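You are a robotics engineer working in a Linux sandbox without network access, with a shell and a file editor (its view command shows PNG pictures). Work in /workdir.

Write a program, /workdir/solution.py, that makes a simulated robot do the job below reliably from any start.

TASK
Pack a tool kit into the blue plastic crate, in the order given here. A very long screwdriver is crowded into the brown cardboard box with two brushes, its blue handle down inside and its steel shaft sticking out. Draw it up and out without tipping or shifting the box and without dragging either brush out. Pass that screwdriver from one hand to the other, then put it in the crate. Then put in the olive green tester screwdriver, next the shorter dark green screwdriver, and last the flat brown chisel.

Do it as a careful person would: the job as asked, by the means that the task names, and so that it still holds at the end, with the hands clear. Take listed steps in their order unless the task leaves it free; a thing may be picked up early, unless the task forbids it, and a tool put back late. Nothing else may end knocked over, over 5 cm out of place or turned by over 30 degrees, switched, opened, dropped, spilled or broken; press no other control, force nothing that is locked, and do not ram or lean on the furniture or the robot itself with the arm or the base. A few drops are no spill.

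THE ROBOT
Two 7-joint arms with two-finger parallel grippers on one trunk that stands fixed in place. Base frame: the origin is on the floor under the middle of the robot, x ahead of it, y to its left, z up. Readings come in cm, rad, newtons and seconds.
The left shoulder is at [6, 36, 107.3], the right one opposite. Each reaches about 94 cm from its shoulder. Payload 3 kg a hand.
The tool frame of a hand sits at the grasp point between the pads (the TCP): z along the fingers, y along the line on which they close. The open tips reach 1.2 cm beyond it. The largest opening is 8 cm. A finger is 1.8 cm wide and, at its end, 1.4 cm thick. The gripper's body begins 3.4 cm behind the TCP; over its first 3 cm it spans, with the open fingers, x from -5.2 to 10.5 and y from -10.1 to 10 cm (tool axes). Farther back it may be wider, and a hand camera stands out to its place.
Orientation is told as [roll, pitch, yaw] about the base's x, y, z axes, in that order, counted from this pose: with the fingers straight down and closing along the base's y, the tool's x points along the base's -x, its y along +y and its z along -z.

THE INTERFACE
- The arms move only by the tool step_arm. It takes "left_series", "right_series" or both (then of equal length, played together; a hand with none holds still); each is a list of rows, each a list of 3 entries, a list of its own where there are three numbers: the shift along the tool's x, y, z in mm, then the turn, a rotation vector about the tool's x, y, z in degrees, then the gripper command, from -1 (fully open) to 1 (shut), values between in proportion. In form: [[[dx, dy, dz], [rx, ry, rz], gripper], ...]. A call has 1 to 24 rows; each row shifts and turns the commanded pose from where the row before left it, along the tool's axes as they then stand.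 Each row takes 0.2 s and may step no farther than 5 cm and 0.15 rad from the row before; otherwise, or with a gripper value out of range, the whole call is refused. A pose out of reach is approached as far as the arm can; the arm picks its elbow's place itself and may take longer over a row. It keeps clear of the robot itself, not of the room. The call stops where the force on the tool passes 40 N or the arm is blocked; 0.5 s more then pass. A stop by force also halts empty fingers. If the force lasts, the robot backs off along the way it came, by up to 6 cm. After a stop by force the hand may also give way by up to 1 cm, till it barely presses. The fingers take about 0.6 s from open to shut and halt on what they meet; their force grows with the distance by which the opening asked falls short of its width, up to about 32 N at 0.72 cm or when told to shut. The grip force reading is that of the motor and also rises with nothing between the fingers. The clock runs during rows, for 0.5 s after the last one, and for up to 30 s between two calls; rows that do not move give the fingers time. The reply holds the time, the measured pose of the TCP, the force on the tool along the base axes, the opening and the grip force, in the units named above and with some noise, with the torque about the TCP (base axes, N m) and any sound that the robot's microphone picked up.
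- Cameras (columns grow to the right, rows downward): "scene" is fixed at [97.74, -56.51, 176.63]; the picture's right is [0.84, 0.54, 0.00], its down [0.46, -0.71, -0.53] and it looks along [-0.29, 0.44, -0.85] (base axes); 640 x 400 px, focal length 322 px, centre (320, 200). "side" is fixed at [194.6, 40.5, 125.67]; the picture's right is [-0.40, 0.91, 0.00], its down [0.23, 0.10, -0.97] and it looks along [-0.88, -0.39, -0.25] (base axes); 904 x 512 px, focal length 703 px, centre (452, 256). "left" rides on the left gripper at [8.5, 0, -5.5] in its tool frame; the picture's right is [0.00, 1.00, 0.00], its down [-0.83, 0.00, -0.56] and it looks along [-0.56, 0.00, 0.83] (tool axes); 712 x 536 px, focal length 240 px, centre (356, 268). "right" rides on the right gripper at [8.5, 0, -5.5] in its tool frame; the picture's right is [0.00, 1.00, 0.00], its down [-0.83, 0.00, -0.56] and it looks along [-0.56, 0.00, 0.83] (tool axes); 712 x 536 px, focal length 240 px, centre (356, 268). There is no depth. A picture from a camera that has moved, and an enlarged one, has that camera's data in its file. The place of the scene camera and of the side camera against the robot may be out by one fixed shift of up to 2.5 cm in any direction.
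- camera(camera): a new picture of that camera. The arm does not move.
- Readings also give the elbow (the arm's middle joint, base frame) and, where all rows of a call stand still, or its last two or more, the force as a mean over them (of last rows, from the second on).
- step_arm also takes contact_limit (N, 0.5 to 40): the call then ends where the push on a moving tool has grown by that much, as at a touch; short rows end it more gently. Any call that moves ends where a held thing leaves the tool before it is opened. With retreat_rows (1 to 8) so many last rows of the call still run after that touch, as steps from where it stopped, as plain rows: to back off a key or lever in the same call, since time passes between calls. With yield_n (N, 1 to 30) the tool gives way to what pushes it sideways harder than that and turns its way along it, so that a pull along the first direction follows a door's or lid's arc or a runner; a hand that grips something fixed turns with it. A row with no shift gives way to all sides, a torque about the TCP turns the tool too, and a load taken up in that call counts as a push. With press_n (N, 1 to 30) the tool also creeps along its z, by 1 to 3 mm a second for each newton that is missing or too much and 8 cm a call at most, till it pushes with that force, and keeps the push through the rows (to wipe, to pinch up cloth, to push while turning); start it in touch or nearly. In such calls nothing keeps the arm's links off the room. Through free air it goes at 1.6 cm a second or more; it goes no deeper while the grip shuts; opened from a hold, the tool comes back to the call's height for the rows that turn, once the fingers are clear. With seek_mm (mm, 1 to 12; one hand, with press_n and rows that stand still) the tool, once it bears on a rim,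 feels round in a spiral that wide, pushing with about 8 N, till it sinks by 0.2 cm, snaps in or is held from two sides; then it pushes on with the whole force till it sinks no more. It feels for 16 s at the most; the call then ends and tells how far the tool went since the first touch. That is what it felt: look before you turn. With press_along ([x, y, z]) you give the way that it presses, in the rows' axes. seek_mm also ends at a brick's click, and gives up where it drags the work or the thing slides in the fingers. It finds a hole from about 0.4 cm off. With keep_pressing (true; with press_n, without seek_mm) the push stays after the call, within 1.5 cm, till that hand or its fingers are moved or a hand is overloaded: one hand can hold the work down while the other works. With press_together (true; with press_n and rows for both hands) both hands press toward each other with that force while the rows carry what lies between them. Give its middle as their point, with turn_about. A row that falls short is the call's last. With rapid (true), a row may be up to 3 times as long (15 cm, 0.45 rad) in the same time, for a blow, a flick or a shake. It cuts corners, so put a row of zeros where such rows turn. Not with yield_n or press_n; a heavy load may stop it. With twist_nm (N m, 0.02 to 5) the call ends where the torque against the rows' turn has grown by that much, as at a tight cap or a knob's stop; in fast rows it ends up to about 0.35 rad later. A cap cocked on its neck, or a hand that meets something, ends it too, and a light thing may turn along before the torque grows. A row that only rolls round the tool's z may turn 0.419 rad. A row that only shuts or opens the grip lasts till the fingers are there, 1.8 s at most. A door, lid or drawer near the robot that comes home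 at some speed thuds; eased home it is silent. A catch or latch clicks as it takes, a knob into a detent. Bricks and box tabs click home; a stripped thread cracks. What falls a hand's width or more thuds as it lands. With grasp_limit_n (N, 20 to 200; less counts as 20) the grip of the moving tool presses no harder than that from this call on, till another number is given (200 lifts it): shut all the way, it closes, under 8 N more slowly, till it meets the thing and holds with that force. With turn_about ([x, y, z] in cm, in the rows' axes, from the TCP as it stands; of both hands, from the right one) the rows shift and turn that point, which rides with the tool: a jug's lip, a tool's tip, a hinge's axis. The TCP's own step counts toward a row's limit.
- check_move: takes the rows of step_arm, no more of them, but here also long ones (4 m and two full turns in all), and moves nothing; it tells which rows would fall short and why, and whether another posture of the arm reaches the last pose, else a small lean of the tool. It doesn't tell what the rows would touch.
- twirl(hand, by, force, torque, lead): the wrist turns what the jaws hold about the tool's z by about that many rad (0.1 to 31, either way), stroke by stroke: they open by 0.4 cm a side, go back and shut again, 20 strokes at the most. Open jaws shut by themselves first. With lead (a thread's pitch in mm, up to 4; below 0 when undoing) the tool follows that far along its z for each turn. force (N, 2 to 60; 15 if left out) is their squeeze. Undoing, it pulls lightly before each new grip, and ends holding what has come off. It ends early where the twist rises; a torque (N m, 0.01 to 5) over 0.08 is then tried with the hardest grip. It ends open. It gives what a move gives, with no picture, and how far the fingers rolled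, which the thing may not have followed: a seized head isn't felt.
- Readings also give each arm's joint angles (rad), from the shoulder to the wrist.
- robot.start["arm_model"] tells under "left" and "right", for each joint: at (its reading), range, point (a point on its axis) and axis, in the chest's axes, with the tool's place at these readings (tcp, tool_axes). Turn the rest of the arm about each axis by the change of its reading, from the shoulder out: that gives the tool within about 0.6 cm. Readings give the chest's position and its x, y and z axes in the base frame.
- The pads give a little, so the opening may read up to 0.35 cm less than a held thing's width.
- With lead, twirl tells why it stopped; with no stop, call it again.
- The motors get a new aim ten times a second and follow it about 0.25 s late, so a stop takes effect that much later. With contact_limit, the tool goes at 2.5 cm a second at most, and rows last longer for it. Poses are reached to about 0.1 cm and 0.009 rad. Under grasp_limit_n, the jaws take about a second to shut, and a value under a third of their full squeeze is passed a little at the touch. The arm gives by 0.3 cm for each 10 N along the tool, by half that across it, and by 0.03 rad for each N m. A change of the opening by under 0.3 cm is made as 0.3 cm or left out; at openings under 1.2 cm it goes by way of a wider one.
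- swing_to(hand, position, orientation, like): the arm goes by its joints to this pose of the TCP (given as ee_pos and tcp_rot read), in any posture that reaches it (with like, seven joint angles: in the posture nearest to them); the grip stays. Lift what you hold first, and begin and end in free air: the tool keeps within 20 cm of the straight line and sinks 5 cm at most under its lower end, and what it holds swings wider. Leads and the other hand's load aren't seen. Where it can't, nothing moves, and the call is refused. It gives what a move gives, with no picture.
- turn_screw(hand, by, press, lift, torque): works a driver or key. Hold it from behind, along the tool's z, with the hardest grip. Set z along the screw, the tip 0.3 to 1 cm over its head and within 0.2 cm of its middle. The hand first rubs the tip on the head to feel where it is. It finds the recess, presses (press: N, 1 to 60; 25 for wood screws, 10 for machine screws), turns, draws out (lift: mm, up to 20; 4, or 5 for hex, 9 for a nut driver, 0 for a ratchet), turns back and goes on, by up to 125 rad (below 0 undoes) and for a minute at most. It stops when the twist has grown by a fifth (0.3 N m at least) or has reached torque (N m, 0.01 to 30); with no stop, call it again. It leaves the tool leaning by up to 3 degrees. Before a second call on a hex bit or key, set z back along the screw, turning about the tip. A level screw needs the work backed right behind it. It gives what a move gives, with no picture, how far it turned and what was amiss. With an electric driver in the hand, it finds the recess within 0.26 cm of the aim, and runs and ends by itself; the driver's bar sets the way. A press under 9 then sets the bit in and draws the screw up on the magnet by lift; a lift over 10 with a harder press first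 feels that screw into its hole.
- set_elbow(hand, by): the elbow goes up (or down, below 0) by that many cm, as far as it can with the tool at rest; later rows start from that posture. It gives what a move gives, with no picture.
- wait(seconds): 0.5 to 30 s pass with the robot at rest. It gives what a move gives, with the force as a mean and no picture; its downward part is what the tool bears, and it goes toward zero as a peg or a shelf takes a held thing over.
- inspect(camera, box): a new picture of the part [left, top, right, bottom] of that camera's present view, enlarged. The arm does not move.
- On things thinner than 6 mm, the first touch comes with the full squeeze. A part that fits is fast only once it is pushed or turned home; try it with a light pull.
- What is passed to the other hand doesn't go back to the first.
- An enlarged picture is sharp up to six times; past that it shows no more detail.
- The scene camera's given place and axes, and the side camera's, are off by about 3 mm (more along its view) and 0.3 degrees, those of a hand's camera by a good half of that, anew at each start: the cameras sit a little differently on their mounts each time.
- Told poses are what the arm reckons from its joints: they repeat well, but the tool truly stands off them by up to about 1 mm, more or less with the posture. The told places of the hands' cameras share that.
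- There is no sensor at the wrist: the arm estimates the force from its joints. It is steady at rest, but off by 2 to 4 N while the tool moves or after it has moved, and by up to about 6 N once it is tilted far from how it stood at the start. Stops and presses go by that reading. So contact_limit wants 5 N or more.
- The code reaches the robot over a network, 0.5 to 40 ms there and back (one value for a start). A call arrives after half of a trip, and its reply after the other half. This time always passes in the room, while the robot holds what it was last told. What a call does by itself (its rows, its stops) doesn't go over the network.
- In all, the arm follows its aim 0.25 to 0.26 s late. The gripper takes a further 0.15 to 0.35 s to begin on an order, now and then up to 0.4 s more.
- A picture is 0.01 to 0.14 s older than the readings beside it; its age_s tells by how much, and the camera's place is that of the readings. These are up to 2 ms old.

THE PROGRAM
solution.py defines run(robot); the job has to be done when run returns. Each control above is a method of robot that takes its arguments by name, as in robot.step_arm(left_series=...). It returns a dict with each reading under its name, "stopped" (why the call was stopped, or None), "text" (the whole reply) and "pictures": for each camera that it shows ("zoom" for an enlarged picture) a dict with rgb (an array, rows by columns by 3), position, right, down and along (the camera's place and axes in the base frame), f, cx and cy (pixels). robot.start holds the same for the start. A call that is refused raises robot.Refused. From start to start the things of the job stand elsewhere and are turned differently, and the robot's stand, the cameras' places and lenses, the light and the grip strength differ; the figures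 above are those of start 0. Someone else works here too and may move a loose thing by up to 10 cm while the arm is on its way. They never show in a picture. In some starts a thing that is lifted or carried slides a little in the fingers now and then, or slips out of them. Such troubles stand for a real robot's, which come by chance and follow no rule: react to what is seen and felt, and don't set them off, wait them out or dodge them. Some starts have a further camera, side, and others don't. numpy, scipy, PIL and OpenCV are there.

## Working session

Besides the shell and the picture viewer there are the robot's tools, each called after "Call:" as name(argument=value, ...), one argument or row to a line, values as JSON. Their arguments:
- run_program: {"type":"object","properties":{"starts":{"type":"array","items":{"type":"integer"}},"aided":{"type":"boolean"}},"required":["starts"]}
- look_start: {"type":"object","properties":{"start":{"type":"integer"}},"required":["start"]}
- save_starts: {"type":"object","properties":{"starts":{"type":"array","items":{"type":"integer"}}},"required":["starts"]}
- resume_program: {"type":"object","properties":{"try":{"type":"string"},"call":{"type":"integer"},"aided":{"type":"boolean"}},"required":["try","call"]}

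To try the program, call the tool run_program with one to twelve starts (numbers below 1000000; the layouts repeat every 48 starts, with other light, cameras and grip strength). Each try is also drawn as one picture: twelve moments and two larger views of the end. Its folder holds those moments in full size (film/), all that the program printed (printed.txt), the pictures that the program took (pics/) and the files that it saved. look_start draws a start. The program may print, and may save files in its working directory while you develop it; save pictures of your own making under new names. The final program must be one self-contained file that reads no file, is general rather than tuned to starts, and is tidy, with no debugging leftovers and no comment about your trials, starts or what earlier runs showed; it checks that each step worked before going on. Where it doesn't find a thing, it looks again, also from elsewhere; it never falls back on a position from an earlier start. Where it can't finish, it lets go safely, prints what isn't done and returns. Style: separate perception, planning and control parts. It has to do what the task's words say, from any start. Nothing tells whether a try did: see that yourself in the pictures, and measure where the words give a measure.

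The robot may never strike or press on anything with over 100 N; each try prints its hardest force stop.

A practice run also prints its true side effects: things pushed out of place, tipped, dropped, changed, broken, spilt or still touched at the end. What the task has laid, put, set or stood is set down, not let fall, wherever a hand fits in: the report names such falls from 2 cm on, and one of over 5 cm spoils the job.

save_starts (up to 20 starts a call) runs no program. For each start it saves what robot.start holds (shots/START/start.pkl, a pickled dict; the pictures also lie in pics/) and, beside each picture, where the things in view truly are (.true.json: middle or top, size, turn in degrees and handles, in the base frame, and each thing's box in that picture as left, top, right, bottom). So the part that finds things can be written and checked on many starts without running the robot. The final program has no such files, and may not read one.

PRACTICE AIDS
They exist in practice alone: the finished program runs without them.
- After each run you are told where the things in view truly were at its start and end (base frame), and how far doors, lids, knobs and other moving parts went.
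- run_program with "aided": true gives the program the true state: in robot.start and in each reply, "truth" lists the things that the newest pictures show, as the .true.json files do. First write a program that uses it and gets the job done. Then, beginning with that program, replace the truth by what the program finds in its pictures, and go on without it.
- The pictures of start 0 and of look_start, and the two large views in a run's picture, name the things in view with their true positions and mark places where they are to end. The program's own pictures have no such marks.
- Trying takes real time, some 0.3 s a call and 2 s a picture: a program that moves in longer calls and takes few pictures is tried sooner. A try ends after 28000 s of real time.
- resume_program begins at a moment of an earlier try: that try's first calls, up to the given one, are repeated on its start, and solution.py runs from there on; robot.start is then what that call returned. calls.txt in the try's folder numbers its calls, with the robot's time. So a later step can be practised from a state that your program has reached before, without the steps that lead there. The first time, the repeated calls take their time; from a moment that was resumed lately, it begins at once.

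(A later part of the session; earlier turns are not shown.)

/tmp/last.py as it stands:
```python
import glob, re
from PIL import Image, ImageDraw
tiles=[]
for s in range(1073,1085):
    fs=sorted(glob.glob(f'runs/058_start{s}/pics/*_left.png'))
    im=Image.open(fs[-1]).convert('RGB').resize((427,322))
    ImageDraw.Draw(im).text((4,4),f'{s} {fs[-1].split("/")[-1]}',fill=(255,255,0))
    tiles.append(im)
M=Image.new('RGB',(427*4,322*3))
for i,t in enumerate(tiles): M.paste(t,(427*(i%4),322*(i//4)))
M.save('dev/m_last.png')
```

View /workdir/dev/m_last.png

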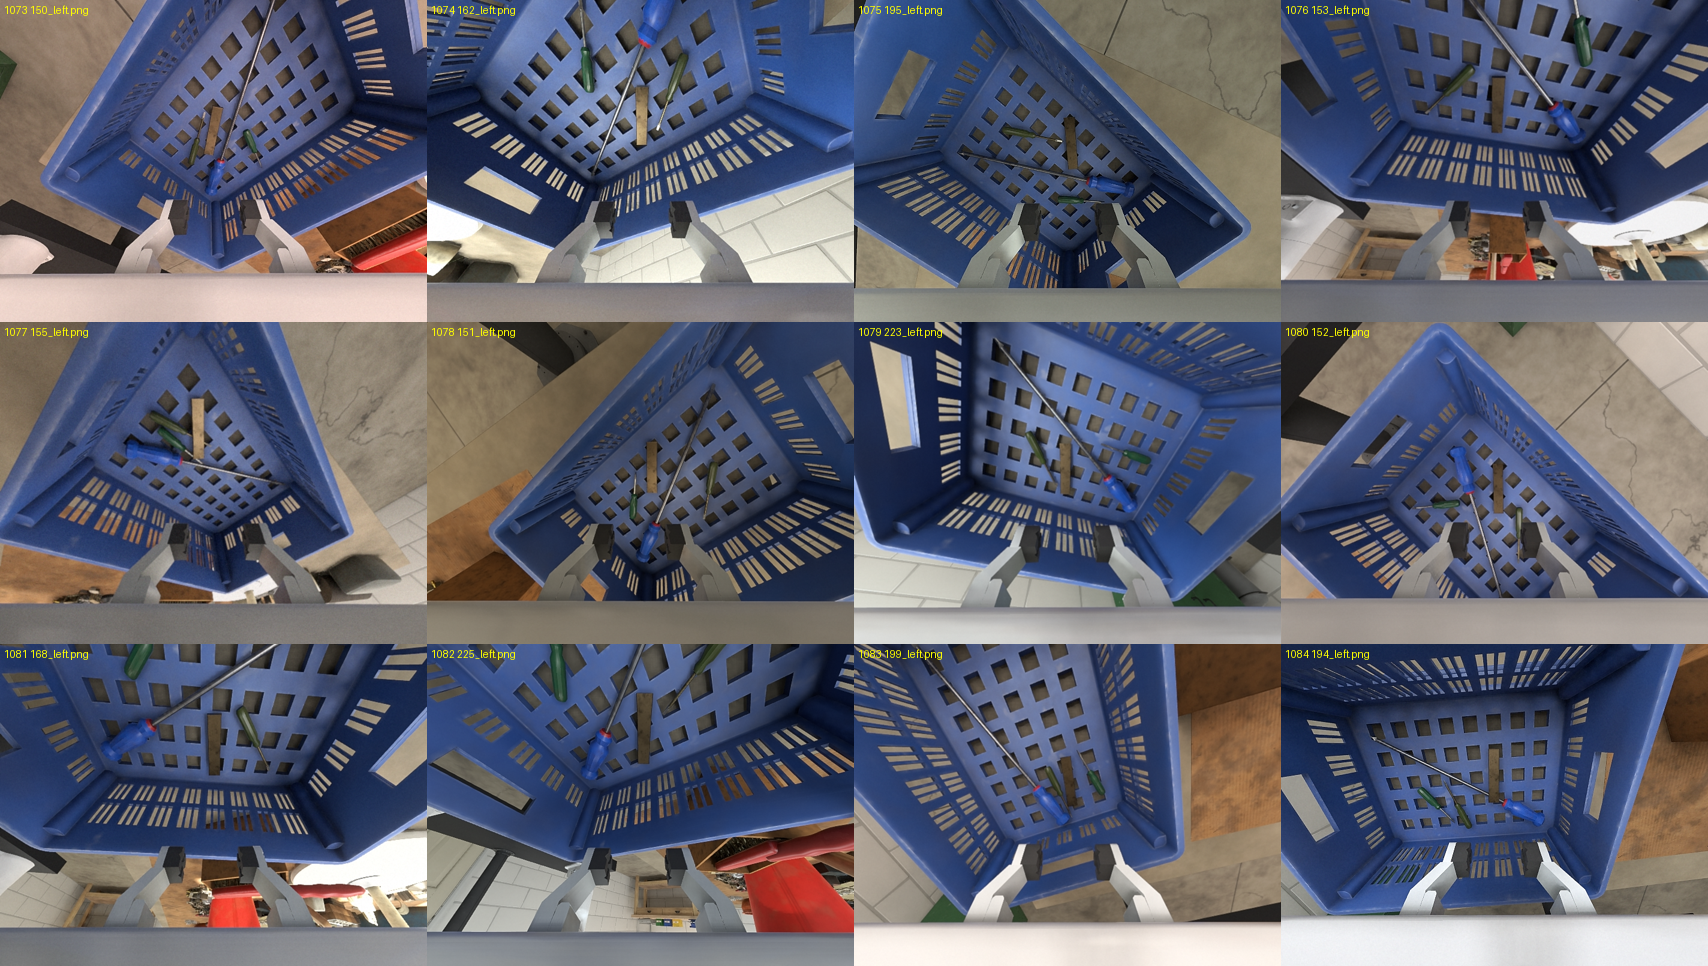

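Call:
run_program(
  starts=[1085,1086,1087,1088,1089,1090,1091,1092,1093,1094,1095,1096],
  aided=false,
)

```text
start 1085: the program ran to its end; ended at 334 s after 145 calls; force stops 0; side effects: none; picture: runs/059_start1085/film.png
truly, at the start (base frame, cm): screwdriver middle [71.7, -25.6, 76.1], turned -90.0 degrees; resale crate top [77.1, 24.4, 76.2], turned -161.0 degrees; tester screwdriver middle [48.1, -3.3, 75.7], turned 173.0 degrees; screwdriver middle [57.6, -12.6, 75.8], turned -110.0 degrees; cold chisel middle [51.0, -35.0, 75.5], turned -98.0 degrees; box middle [91.5, -21.3, 82.5], turned -121.0 degrees; plastic crate middle [77.1, 24.4, 83.5], turned -161.0 degrees; hand brush middle [94.6, -16.1, 89.4], turned -121.0 degrees
truly, at the end (base frame, cm): screwdriver middle [76.8, 25.3, 77.2], turned 169.0 degrees; resale crate top [77.1, 24.4, 76.2], turned -161.0 degrees; tester screwdriver middle [67.4, 21.0, 76.9], turned 166.0 degrees; screwdriver middle [76.8, 17.6, 76.9], turned -110.0 degrees; cold chisel middle [88.2, 29.0, 76.7], turned -13.0 degrees; box middle [91.5, -21.3, 82.5], turned -121.0 degrees
The long screwdriver is in the crate.
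The tester screwdriver is in the crate.
The short screwdriver is in the crate.
The chisel is in the crate.

start 1086: the program ran to its end; ended at 342 s after 146 calls; force stops 0; side effects: none; picture: runs/059_start1086/film.png
truly, at the start (base frame, cm): screwdriver middle [76.7, -20.6, 76.1], turned -90.0 degrees; resale crate top [66.4, 35.7, 76.2], turned -95.0 degrees; tester screwdriver middle [64.7, 5.8, 75.7], turned 145.0 degrees; screwdriver middle [59.4, -3.5, 75.8], turned 18.0 degrees; cold chisel middle [64.6, -13.2, 75.5], turned -60.0 degrees; box middle [98.3, 6.3, 82.5], turned 19.0 degrees; plastic crate middle [66.4, 35.7, 83.5], turned -95.0 degrees
truly, at the end (base frame, cm): screwdriver middle [69.8, 35.6, 77.2], turned 61.0 degrees; resale crate top [66.4, 35.7, 76.2], turned -95.0 degrees; tester screwdriver middle [62.3, 44.9, 76.9], turned 133.0 degrees; screwdriver middle [59.7, 32.7, 76.9], turned -143.0 degrees; cold chisel middle [73.0, 28.8, 76.7], turned 18.0 degrees; box middle [98.3, 6.3, 82.5], turned 19.0 degrees
The long screwdriver is in the crate.
The tester screwdriver is in the crate.
Setback: a move was stopped: stopped in row 13 (left hand): the held thing left the tool; the commanded pose is now the measured one.
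The short screwdriver is in the crate.
The chisel is in the crate.

start 1087: the program ran to its end; ended at 382 s after 161 calls; force stops 0; side effects: none; picture: runs/059_start1087/film.png
truly, at the start (base frame, cm): screwdriver middle [81.7, -25.6, 76.1], turned -90.0 degrees; resale crate top [92.3, 24.1, 76.2], turned 71.0 degrees; tester screwdriver middle [68.2, -21.7, 75.7], turned -43.0 degrees; screwdriver middle [60.1, -8.5, 75.8], turned -169.0 degrees; cold chisel middle [57.2, -28.5, 75.5], turned -60.0 degrees; box middle [104.8, -12.2, 82.5], turned 68.0 degrees
truly, at the end (base frame, cm): screwdriver middle [93.5, 20.9, 77.2], turned -71.0 degrees; resale crate top [92.5, 24.1, 76.2], turned 72.0 degrees; tester screwdriver middle [87.2, 18.8, 76.9], turned -19.0 degrees; screwdriver middle [85.1, 24.7, 76.9], turned 171.0 degrees; cold chisel middle [87.3, 22.1, 76.7], turned 178.0 degrees; box middle [104.8, -12.2, 82.5], turned 68.0 degrees
The long screwdriver is in the crate.
The tester screwdriver is in the crate.
The short screwdriver is in the crate.
The chisel is in the crate.

start 1088: the program ran to its end; ended at 503 s after 230 calls; force stops 0; side effects: none; picture: runs/059_start1088/film.png
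truly, at the start (base frame, cm): screwdriver middle [79.5, -25.3, 76.0], turned -80.0 degrees; resale crate top [84.4, 29.5, 76.2], turned -4.0 degrees; tester screwdriver middle [60.8, 9.7, 75.7], turned 6.0 degrees; screwdriver middle [71.1, -4.9, 75.8], turned 79.0 degrees; cold chisel middle [58.3, -10.2, 75.5], turned -20.0 degrees; box middle [89.0, -8.3, 82.5], turned -138.0 degrees; plastic crate middle [84.4, 29.5, 83.5], turned -4.0 degrees
truly, at the end (base frame, cm): screwdriver middle [84.3, 30.0, 77.2], turned 27.0 degrees; resale crate top [84.4, 29.5, 76.2], turned -4.0 degrees; tester screwdriver middle [74.4, 35.3, 76.9], turned 130.0 degrees; screwdriver middle [89.4, 26.4, 76.9], turned 37.0 degrees; cold chisel middle [82.8, 36.3, 76.7], turned -112.0 degrees; box middle [89.0, -8.3, 82.5], turned -138.0 degrees
The long screwdriver is in the crate.
The tester screwdriver is in the crate.
Setback: the left hand lost what it held.
Setback: the left hand lost what it held.
The short screwdriver is in the crate.
Setback: a move was stopped: stopped in row 8 (left hand): the held thing left the tool; the commanded pose is now the measured one.
Setback: the left hand closed to 0.3 cm, not to 2.1 cm.
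Setback: a move was stopped: stopped in row 12 (left hand): the held thing left the tool; the commanded pose is now the measured one.
The chisel is in the crate.

start 1089: the program ran to its end; ended at 378 s after 149 calls; force stops 0; side effects: none; picture: runs/059_start1089/film.png
truly, at the start (base frame, cm): screwdriver middle [81.7, -30.6, 76.1], turned -90.0 degrees; resale crate top [95.6, 24.2, 76.2], turned -9.0 degrees; tester screwdriver middle [72.1, -6.5, 75.7], turned -36.0 degrees; screwdriver middle [56.7, -12.5, 75.8], turned 133.0 degrees; cold chisel middle [57.9, -26.0, 75.5], turned 148.0 degrees; box middle [106.7, -20.3, 82.5], turned -71.0 degrees
truly, at the end (base frame, cm): screwdriver middle [96.1, 23.7, 77.2], turned 7.0 degrees; resale crate top [95.6, 24.2, 76.2], turned -9.0 degrees; tester screwdriver middle [87.5, 31.1, 76.9], turned 17.0 degrees; screwdriver middle [85.3, 24.3, 76.9], turned -172.0 degrees; cold chisel middle [85.0, 27.0, 76.7], turned 11.0 degrees; box middle [106.7, -20.3, 82.5], turned -71.0 degrees
The long screwdriver is in the crate.
The tester screwdriver is in the crate.
Setback: the short screwdriver no longer lies by the fingers.
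The short screwdriver is in the crate.
The chisel is in the crate.

start 1090: the program ran to its end; ended at 348 s after 146 calls; force stops 0; side effects: none; picture: runs/059_start1090/film.png
truly, at the start (base frame, cm): screwdriver middle [65.7, -29.3, 76.0], turned -78.0 degrees; resale crate top [77.8, 31.5, 76.2], turned 167.0 degrees; tester screwdriver middle [55.0, -13.7, 75.7], turned -2.0 degrees; screwdriver middle [57.6, -8.4, 75.7], turned 157.0 degrees; cold chisel middle [50.4, -21.4, 75.5], turned 49.0 degrees; box middle [80.3, -13.9, 82.5], turned -57.0 degrees; hand brush middle [77.0, -8.8, 89.4], turned -57.0 degrees; plastic crate middle [77.8, 31.5, 83.5], turned 167.0 degrees; relay middle [79.4, -51.1, 79.1], turned -13.0 degrees; wire coil middle [77.8, -54.8, 80.0], turned -83.0 degrees; plug middle [71.6, -54.5, 76.8], turned 67.0 degrees; casing middle [75.5, -51.4, 76.2], turned 27.0 degrees; shard middle [78.3, -46.6, 75.4], turned 168.0 degrees; shard middle [80.8, -42.6, 75.7], turned 147.0 degrees
truly, at the end (base frame, cm): screwdriver middle [79.1, 34.4, 77.2], turned 12.0 degrees; resale crate top [77.8, 31.5, 76.2], turned 167.0 degrees; tester screwdriver middle [86.2, 29.0, 76.9], turned 16.0 degrees; screwdriver middle [73.9, 25.5, 76.9], turned -131.0 degrees; cold chisel middle [71.8, 27.9, 76.7], turned 42.0 degrees; box middle [80.3, -13.9, 82.5], turned -57.0 degrees
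The long screwdriver is in the crate.
Setback: the tester screwdriver no longer lies by the fingers.
The tester screwdriver is in the crate.
The short screwdriver is in the crate.
The chisel is in the crate.

start 1091: the program ran to its end; ended at 366 s after 151 calls; force stops 0; side effects: none; picture: runs/059_start1091/film.png
truly, at the start (base frame, cm): screwdriver middle [81.7, -25.6, 76.1], turned -90.0 degrees; resale crate top [82.0, 23.0, 76.2], turned 0.0 degrees; tester screwdriver middle [70.3, 1.8, 75.7], turned -167.0 degrees; screwdriver middle [70.5, -5.9, 75.8], turned -176.0 degrees; cold chisel middle [60.3, -19.8, 75.5], turned 83.0 degrees; box middle [92.6, -5.1, 82.6], turned -77.0 degrees; plastic crate middle [82.0, 23.0, 83.5], turned 0.0 degrees
truly, at the end (base frame, cm): screwdriver middle [82.3, 25.7, 77.2], turned 24.0 degrees; resale crate top [82.0, 23.0, 76.2], turned 0.0 degrees; tester screwdriver middle [86.4, 22.2, 76.9], turned 163.0 degrees; screwdriver middle [81.7, 15.9, 76.9], turned -59.0 degrees; cold chisel middle [75.6, 29.5, 76.7], turned -125.0 degrees; box middle [92.6, -5.1, 82.6], turned -77.0 degrees
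The long screwdriver is in the crate.
The tester screwdriver is in the crate.
The short screwdriver is in the crate.
The chisel is in the crate.

start 1092: the program ran to its end; ended at 451 s after 185 calls; force stops 0; side effects: none; picture: runs/059_start1092/film.png
truly, at the start (base frame, cm): screwdriver middle [76.0, -22.4, 76.0], turned -83.0 degrees; resale crate top [81.5, 28.0, 76.2], turned -178.0 degrees; tester screwdriver middle [58.4, 6.0, 75.7], turned -32.0 degrees; screwdriver middle [53.9, -1.9, 75.8], turned 180.0 degrees; cold chisel middle [52.6, -22.8, 75.5], turned 178.0 degrees; box middle [84.0, -9.0, 82.5], turned 77.0 degrees; hand brush middle [82.8, -14.6, 89.2], turned 77.0 degrees; wire brush middle [79.0, -12.4, 85.9], turned 67.0 degrees
truly, at the end (base frame, cm): screwdriver middle [81.8, 25.0, 77.2], turned -22.0 degrees; resale crate top [81.5, 28.0, 76.2], turned -178.0 degrees; tester screwdriver middle [87.5, 33.5, 76.9], turned 48.0 degrees; screwdriver middle [76.5, 33.2, 76.9], turned 138.0 degrees; cold chisel middle [91.3, 27.1, 76.7], turned -177.0 degrees; box middle [84.0, -9.0, 82.5], turned 77.0 degrees
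Setback: a move was stopped: stopped in row 5 (left hand): the held thing left the tool; the commanded pose is now the measured one.
The long screwdriver is in the crate.
The tester screwdriver is in the crate.
The short screwdriver is in the crate.
Setback: the left hand lost what it held.
The chisel is in the crate.

start 1093: the program ran to its end; ended at 346 s after 151 calls; force stops 0; side effects: none; picture: runs/059_start1093/film.png
truly, at the start (base frame, cm): screwdriver middle [81.7, -25.6, 76.1], turned -90.0 degrees; resale crate top [71.5, 27.1, 76.2], turned -10.0 degrees; tester screwdriver middle [55.6, -13.4, 75.7], turned 98.0 degrees; screwdriver middle [72.3, -2.8, 75.8], turned 69.0 degrees; cold chisel middle [66.0, -18.0, 75.5], turned 0.0 degrees; box middle [70.3, -31.2, 82.5], turned 135.0 degrees; hand brush middle [74.6, -35.4, 89.4], turned 135.0 degrees; plastic crate middle [71.5, 27.1, 83.5], turned -10.0 degrees; wire brush middle [70.5, -37.7, 86.1], turned 133.0 degrees
truly, at the end (base frame, cm): screwdriver middle [71.7, 27.7, 77.2], turned 23.0 degrees; resale crate top [71.5, 27.0, 76.2], turned -10.0 degrees; tester screwdriver middle [80.4, 24.5, 76.9], turned 33.0 degrees; screwdriver middle [66.9, 33.6, 76.9], turned 52.0 degrees; cold chisel middle [68.6, 19.0, 76.7], turned -130.0 degrees; box middle [70.3, -31.3, 82.5], turned 135.0 degrees; hand brush middle [74.6, -35.5, 89.2], turned 135.0 degrees; wire brush middle [70.5, -37.8, 86.1], turned 133.0 degrees
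The long screwdriver is in the crate.
Setback: a move was stopped: stopped in row 1 (left hand): the held thing left the tool; the commanded pose is now the measured one.
The tester screwdriver is in the crate.
The short screwdriver is in the crate.
The chisel is in the crate.

start 1094: the program ran to its end; ended at 349 s after 140 calls; force stops 0; side effects: none; picture: runs/059_start1094/film.png
truly, at the start (base frame, cm): screwdriver middle [76.7, -30.6, 76.1], turned -90.0 degrees; resale crate top [67.9, 22.0, 76.2], turned -50.0 degrees; tester screwdriver middle [56.4, -28.6, 75.7], turned 6.0 degrees; screwdriver middle [56.5, -16.2, 75.8], turned -138.0 degrees; cold chisel middle [56.4, -36.6, 75.5], turned 105.0 degrees; box middle [98.0, -32.9, 82.5], turned -139.0 degrees
truly, at the end (base frame, cm): screwdriver middle [70.7, 23.7, 77.2], turned -23.0 degrees; resale crate top [67.9, 22.0, 76.2], turned -50.0 degrees; tester screwdriver middle [74.5, 14.3, 76.9], turned -5.0 degrees; screwdriver middle [61.8, 18.8, 76.9], turned -166.0 degrees; cold chisel middle [68.6, 18.1, 76.7], turned 31.0 degrees; box middle [98.0, -32.9, 82.5], turned -139.0 degrees
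The long screwdriver is in the crate.
The tester screwdriver is in the crate.
The short screwdriver is in the crate.
The chisel is in the crate.

start 1095: the program ran to its end; ended at 474 s after 194 calls; force stops 0; side effects: none; picture: runs/059_start1095/film.png
truly, at the start (base frame, cm): screwdriver middle [76.7, -25.6, 76.1], turned -90.0 degrees; resale crate top [87.7, 28.7, 76.2], turned -56.0 degrees; tester screwdriver middle [51.7, -4.1, 75.7], turned -98.0 degrees; screwdriver middle [67.3, -5.9, 75.8], turned 106.0 degrees; cold chisel middle [52.1, -30.5, 75.5], turned 64.0 degrees; box middle [103.4, -12.6, 82.5], turned 57.0 degrees
truly, at the end (base frame, cm): screwdriver middle [86.8, 27.1, 77.2], turned -87.0 degrees; resale crate top [87.7, 28.7, 76.2], turned -56.0 degrees; tester screwdriver middle [79.7, 31.6, 76.9], turned -101.0 degrees; screwdriver middle [83.7, 30.2, 76.9], turned 74.0 degrees; cold chisel middle [83.9, 21.7, 77.3], turned 40.0 degrees; box middle [103.4, -12.6, 82.5], turned 57.0 degrees
Setback: a move was stopped: stopped in row 15 (left hand): the held thing left the tool; the commanded pose is now the measured one.
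The long screwdriver is in the crate.
The tester screwdriver is in the crate.
The short screwdriver is in the crate.
Setback: the chisel no longer lies by the fingers.
The chisel is in the crate.

start 1096: the program ran to its end; ended at 487 s after 195 calls; force stops 0; side effects: none; picture: runs/059_start1096/film.png
truly, at the start (base frame, cm): screwdriver middle [76.7, -20.6, 76.1], turned -90.0 degrees; resale crate top [77.0, 28.0, 76.2], turned 0.0 degrees; tester screwdriver middle [54.3, 23.3, 75.7], turned 94.0 degrees; screwdriver middle [67.1, -1.1, 75.8], turned -169.0 degrees; cold chisel middle [61.7, -9.3, 75.5], turned 112.0 degrees; box middle [87.1, 4.1, 82.5], turned -178.0 degrees; plastic crate middle [77.0, 28.0, 83.5], turned 0.0 degrees; hand brush middle [93.2, 4.4, 89.4], turned -178.0 degrees
truly, at the end (base frame, cm): screwdriver middle [77.0, 31.2, 77.2], turned 25.0 degrees; resale crate top [77.1, 28.0, 76.2], turned 0.0 degrees; tester screwdriver middle [82.7, 22.4, 76.9], turned -78.0 degrees; screwdriver middle [73.7, 22.5, 76.9], turned -135.0 degrees; cold chisel middle [88.0, 28.6, 76.7], turned 155.0 degrees; box middle [87.1, 4.1, 82.5], turned -178.0 degrees
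The long screwdriver is in the crate.
Setback: the right hand lost what it held.
Setback: the tester screwdriver no longer lies by the fingers.
The tester screwdriver is in the crate.
The short screwdriver is in the crate.
The chisel is in the crate.
```

```bash
cd /workdir && sed -i 's/range(1073,1085)/range(1085,1097)/; s/058_start/059_start/' /tmp/last.py && python3 /tmp/last.py
md5sum solution.py dev/solution_058.py runs/059_start1096/solution.py
for d in runs/058_start* runs/059_start*; do echo "$d slips $(grep -c -E 'left the tool|lost what it held|slipped out' $d/printed.txt) moved $(grep -c -E 'no longer lies|not where' $d/printed.txt) missed $(grep -c 'closed to' $d/printed.txt)"; done | awk '{s+=$3; if($3>0)n++; m+=$5; k+=$7} END{print "slips",s,"in",n,"tries; moved",m,"missed",k}'
grep -n "#" solution.py | grep -v -E "^[0-9]+:\s*# (=====|----)" | head -40
```

```text
ab8415c8aa2f7b320f8ca11326f75316  solution.py
ab8415c8aa2f7b320f8ca11326f75316  dev/solution_058.py
ab8415c8aa2f7b320f8ca11326f75316  runs/059_start1096/solution.py
slips 21 in 10 tries; moved 4 missed 1
18:# Geometry and models
247:    profile: tuple      # (distance from the butt, half width)
248:    handle: float       # length of the coloured part
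249:    lying: float        # height of the butt's axis when the tool lies
250:    slope: float        # dip of the axis toward the tip when it lies
251:    balance: float      # distance of the centre of mass from the butt
252:    grips: tuple        # stretches (from, to, width) at which it may be held
253:    edgewise: tuple = ()    # the profile that a flat tool shows when it stands on its edge
395:        self.tools = {}     # the poses of the tools that lie about
396:        self.let_go = {}    # where each tool last left a hand
483:# Perception
797:    parts: np.ndarray     # which side or end each point belongs to
798:    tinted: np.ndarray    # whether the thing's own colour lies just inside the point
993:    score: float      # how well the part in view fits, in outline and in colour
994:    edges: float      # how well its outline alone fits
995:    shown: float      # the share of the outline that is in view
996:    shaft: float = 0  # how plainly its shaft is seen
1290:# Planning
1399:    relay: bool = False     # whether the tool is only to be laid where it can be taken better
1461:    height: float           # how high the tool's lower end is taken
1501:        self.stowings = defaultdict(list)   # for each tool, the grips and berths in the crate found so far
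1932:# Control
2103:# The job
```

View /workdir/dev/m_last.png

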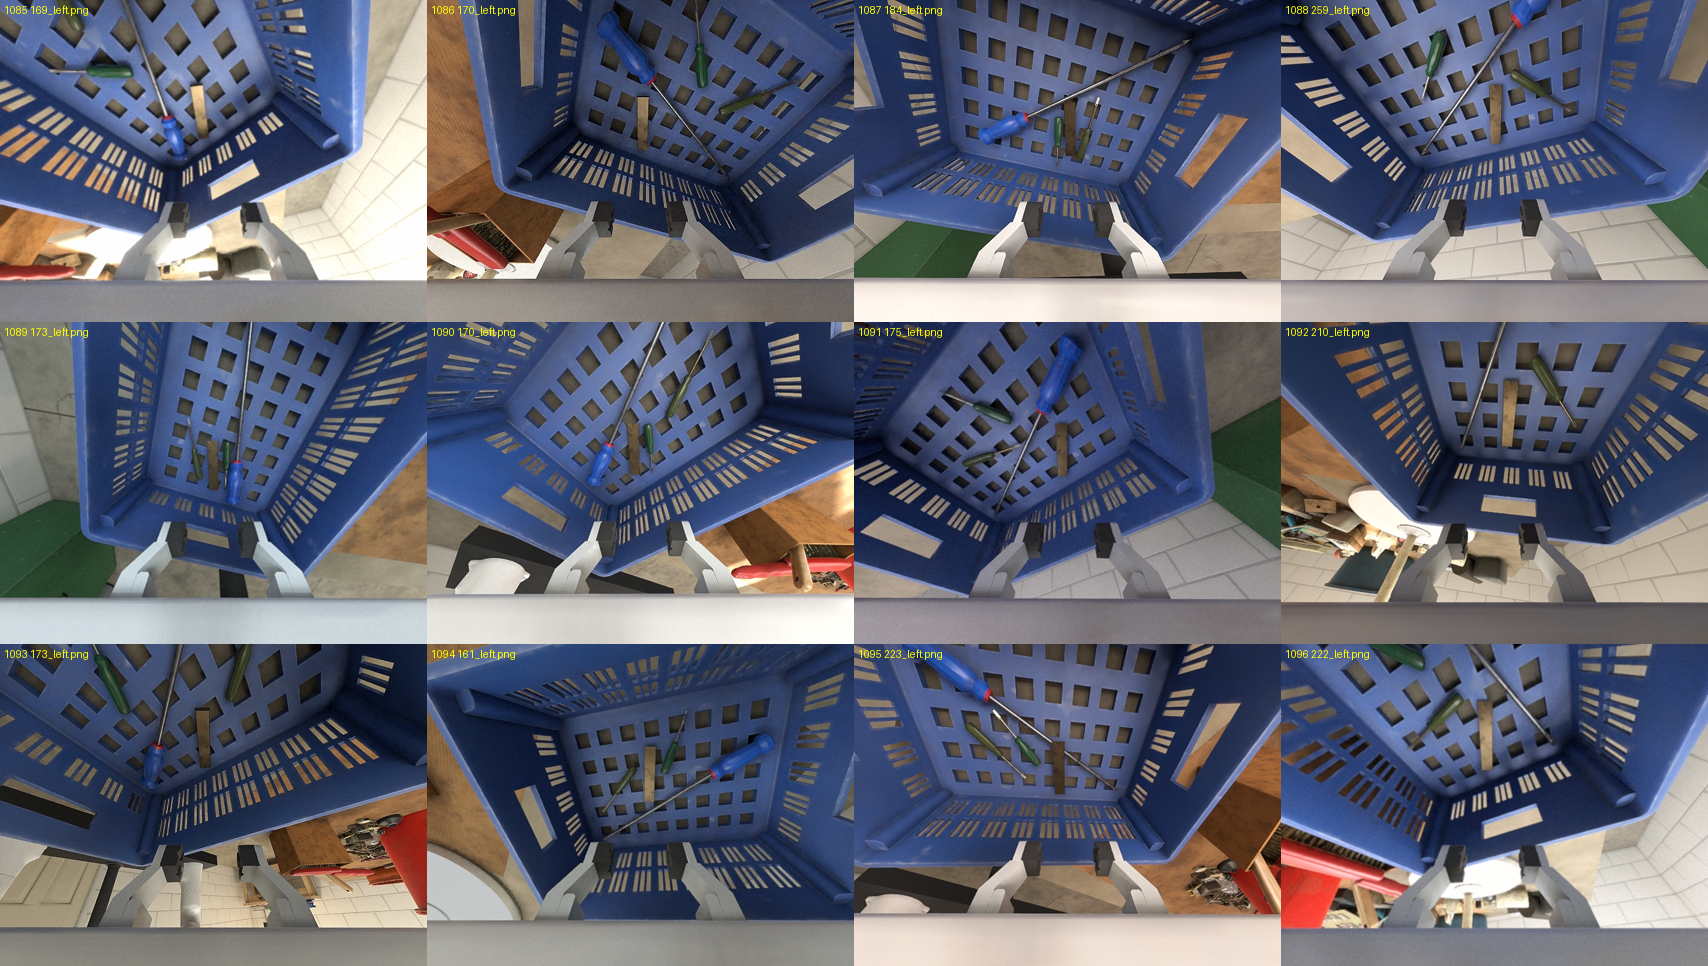

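View /workdir/runs/059_start1092/film.png

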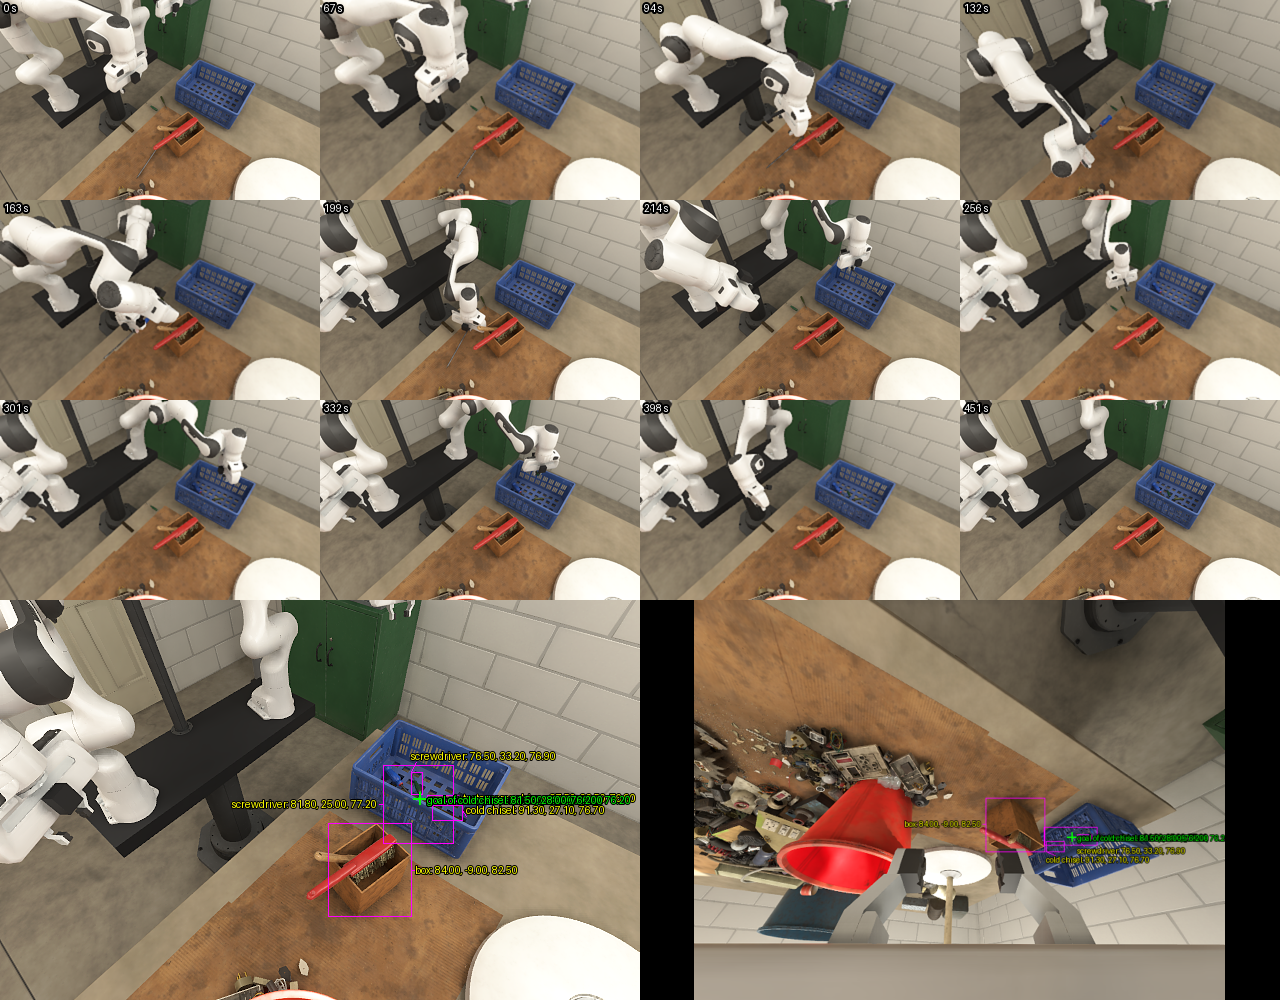

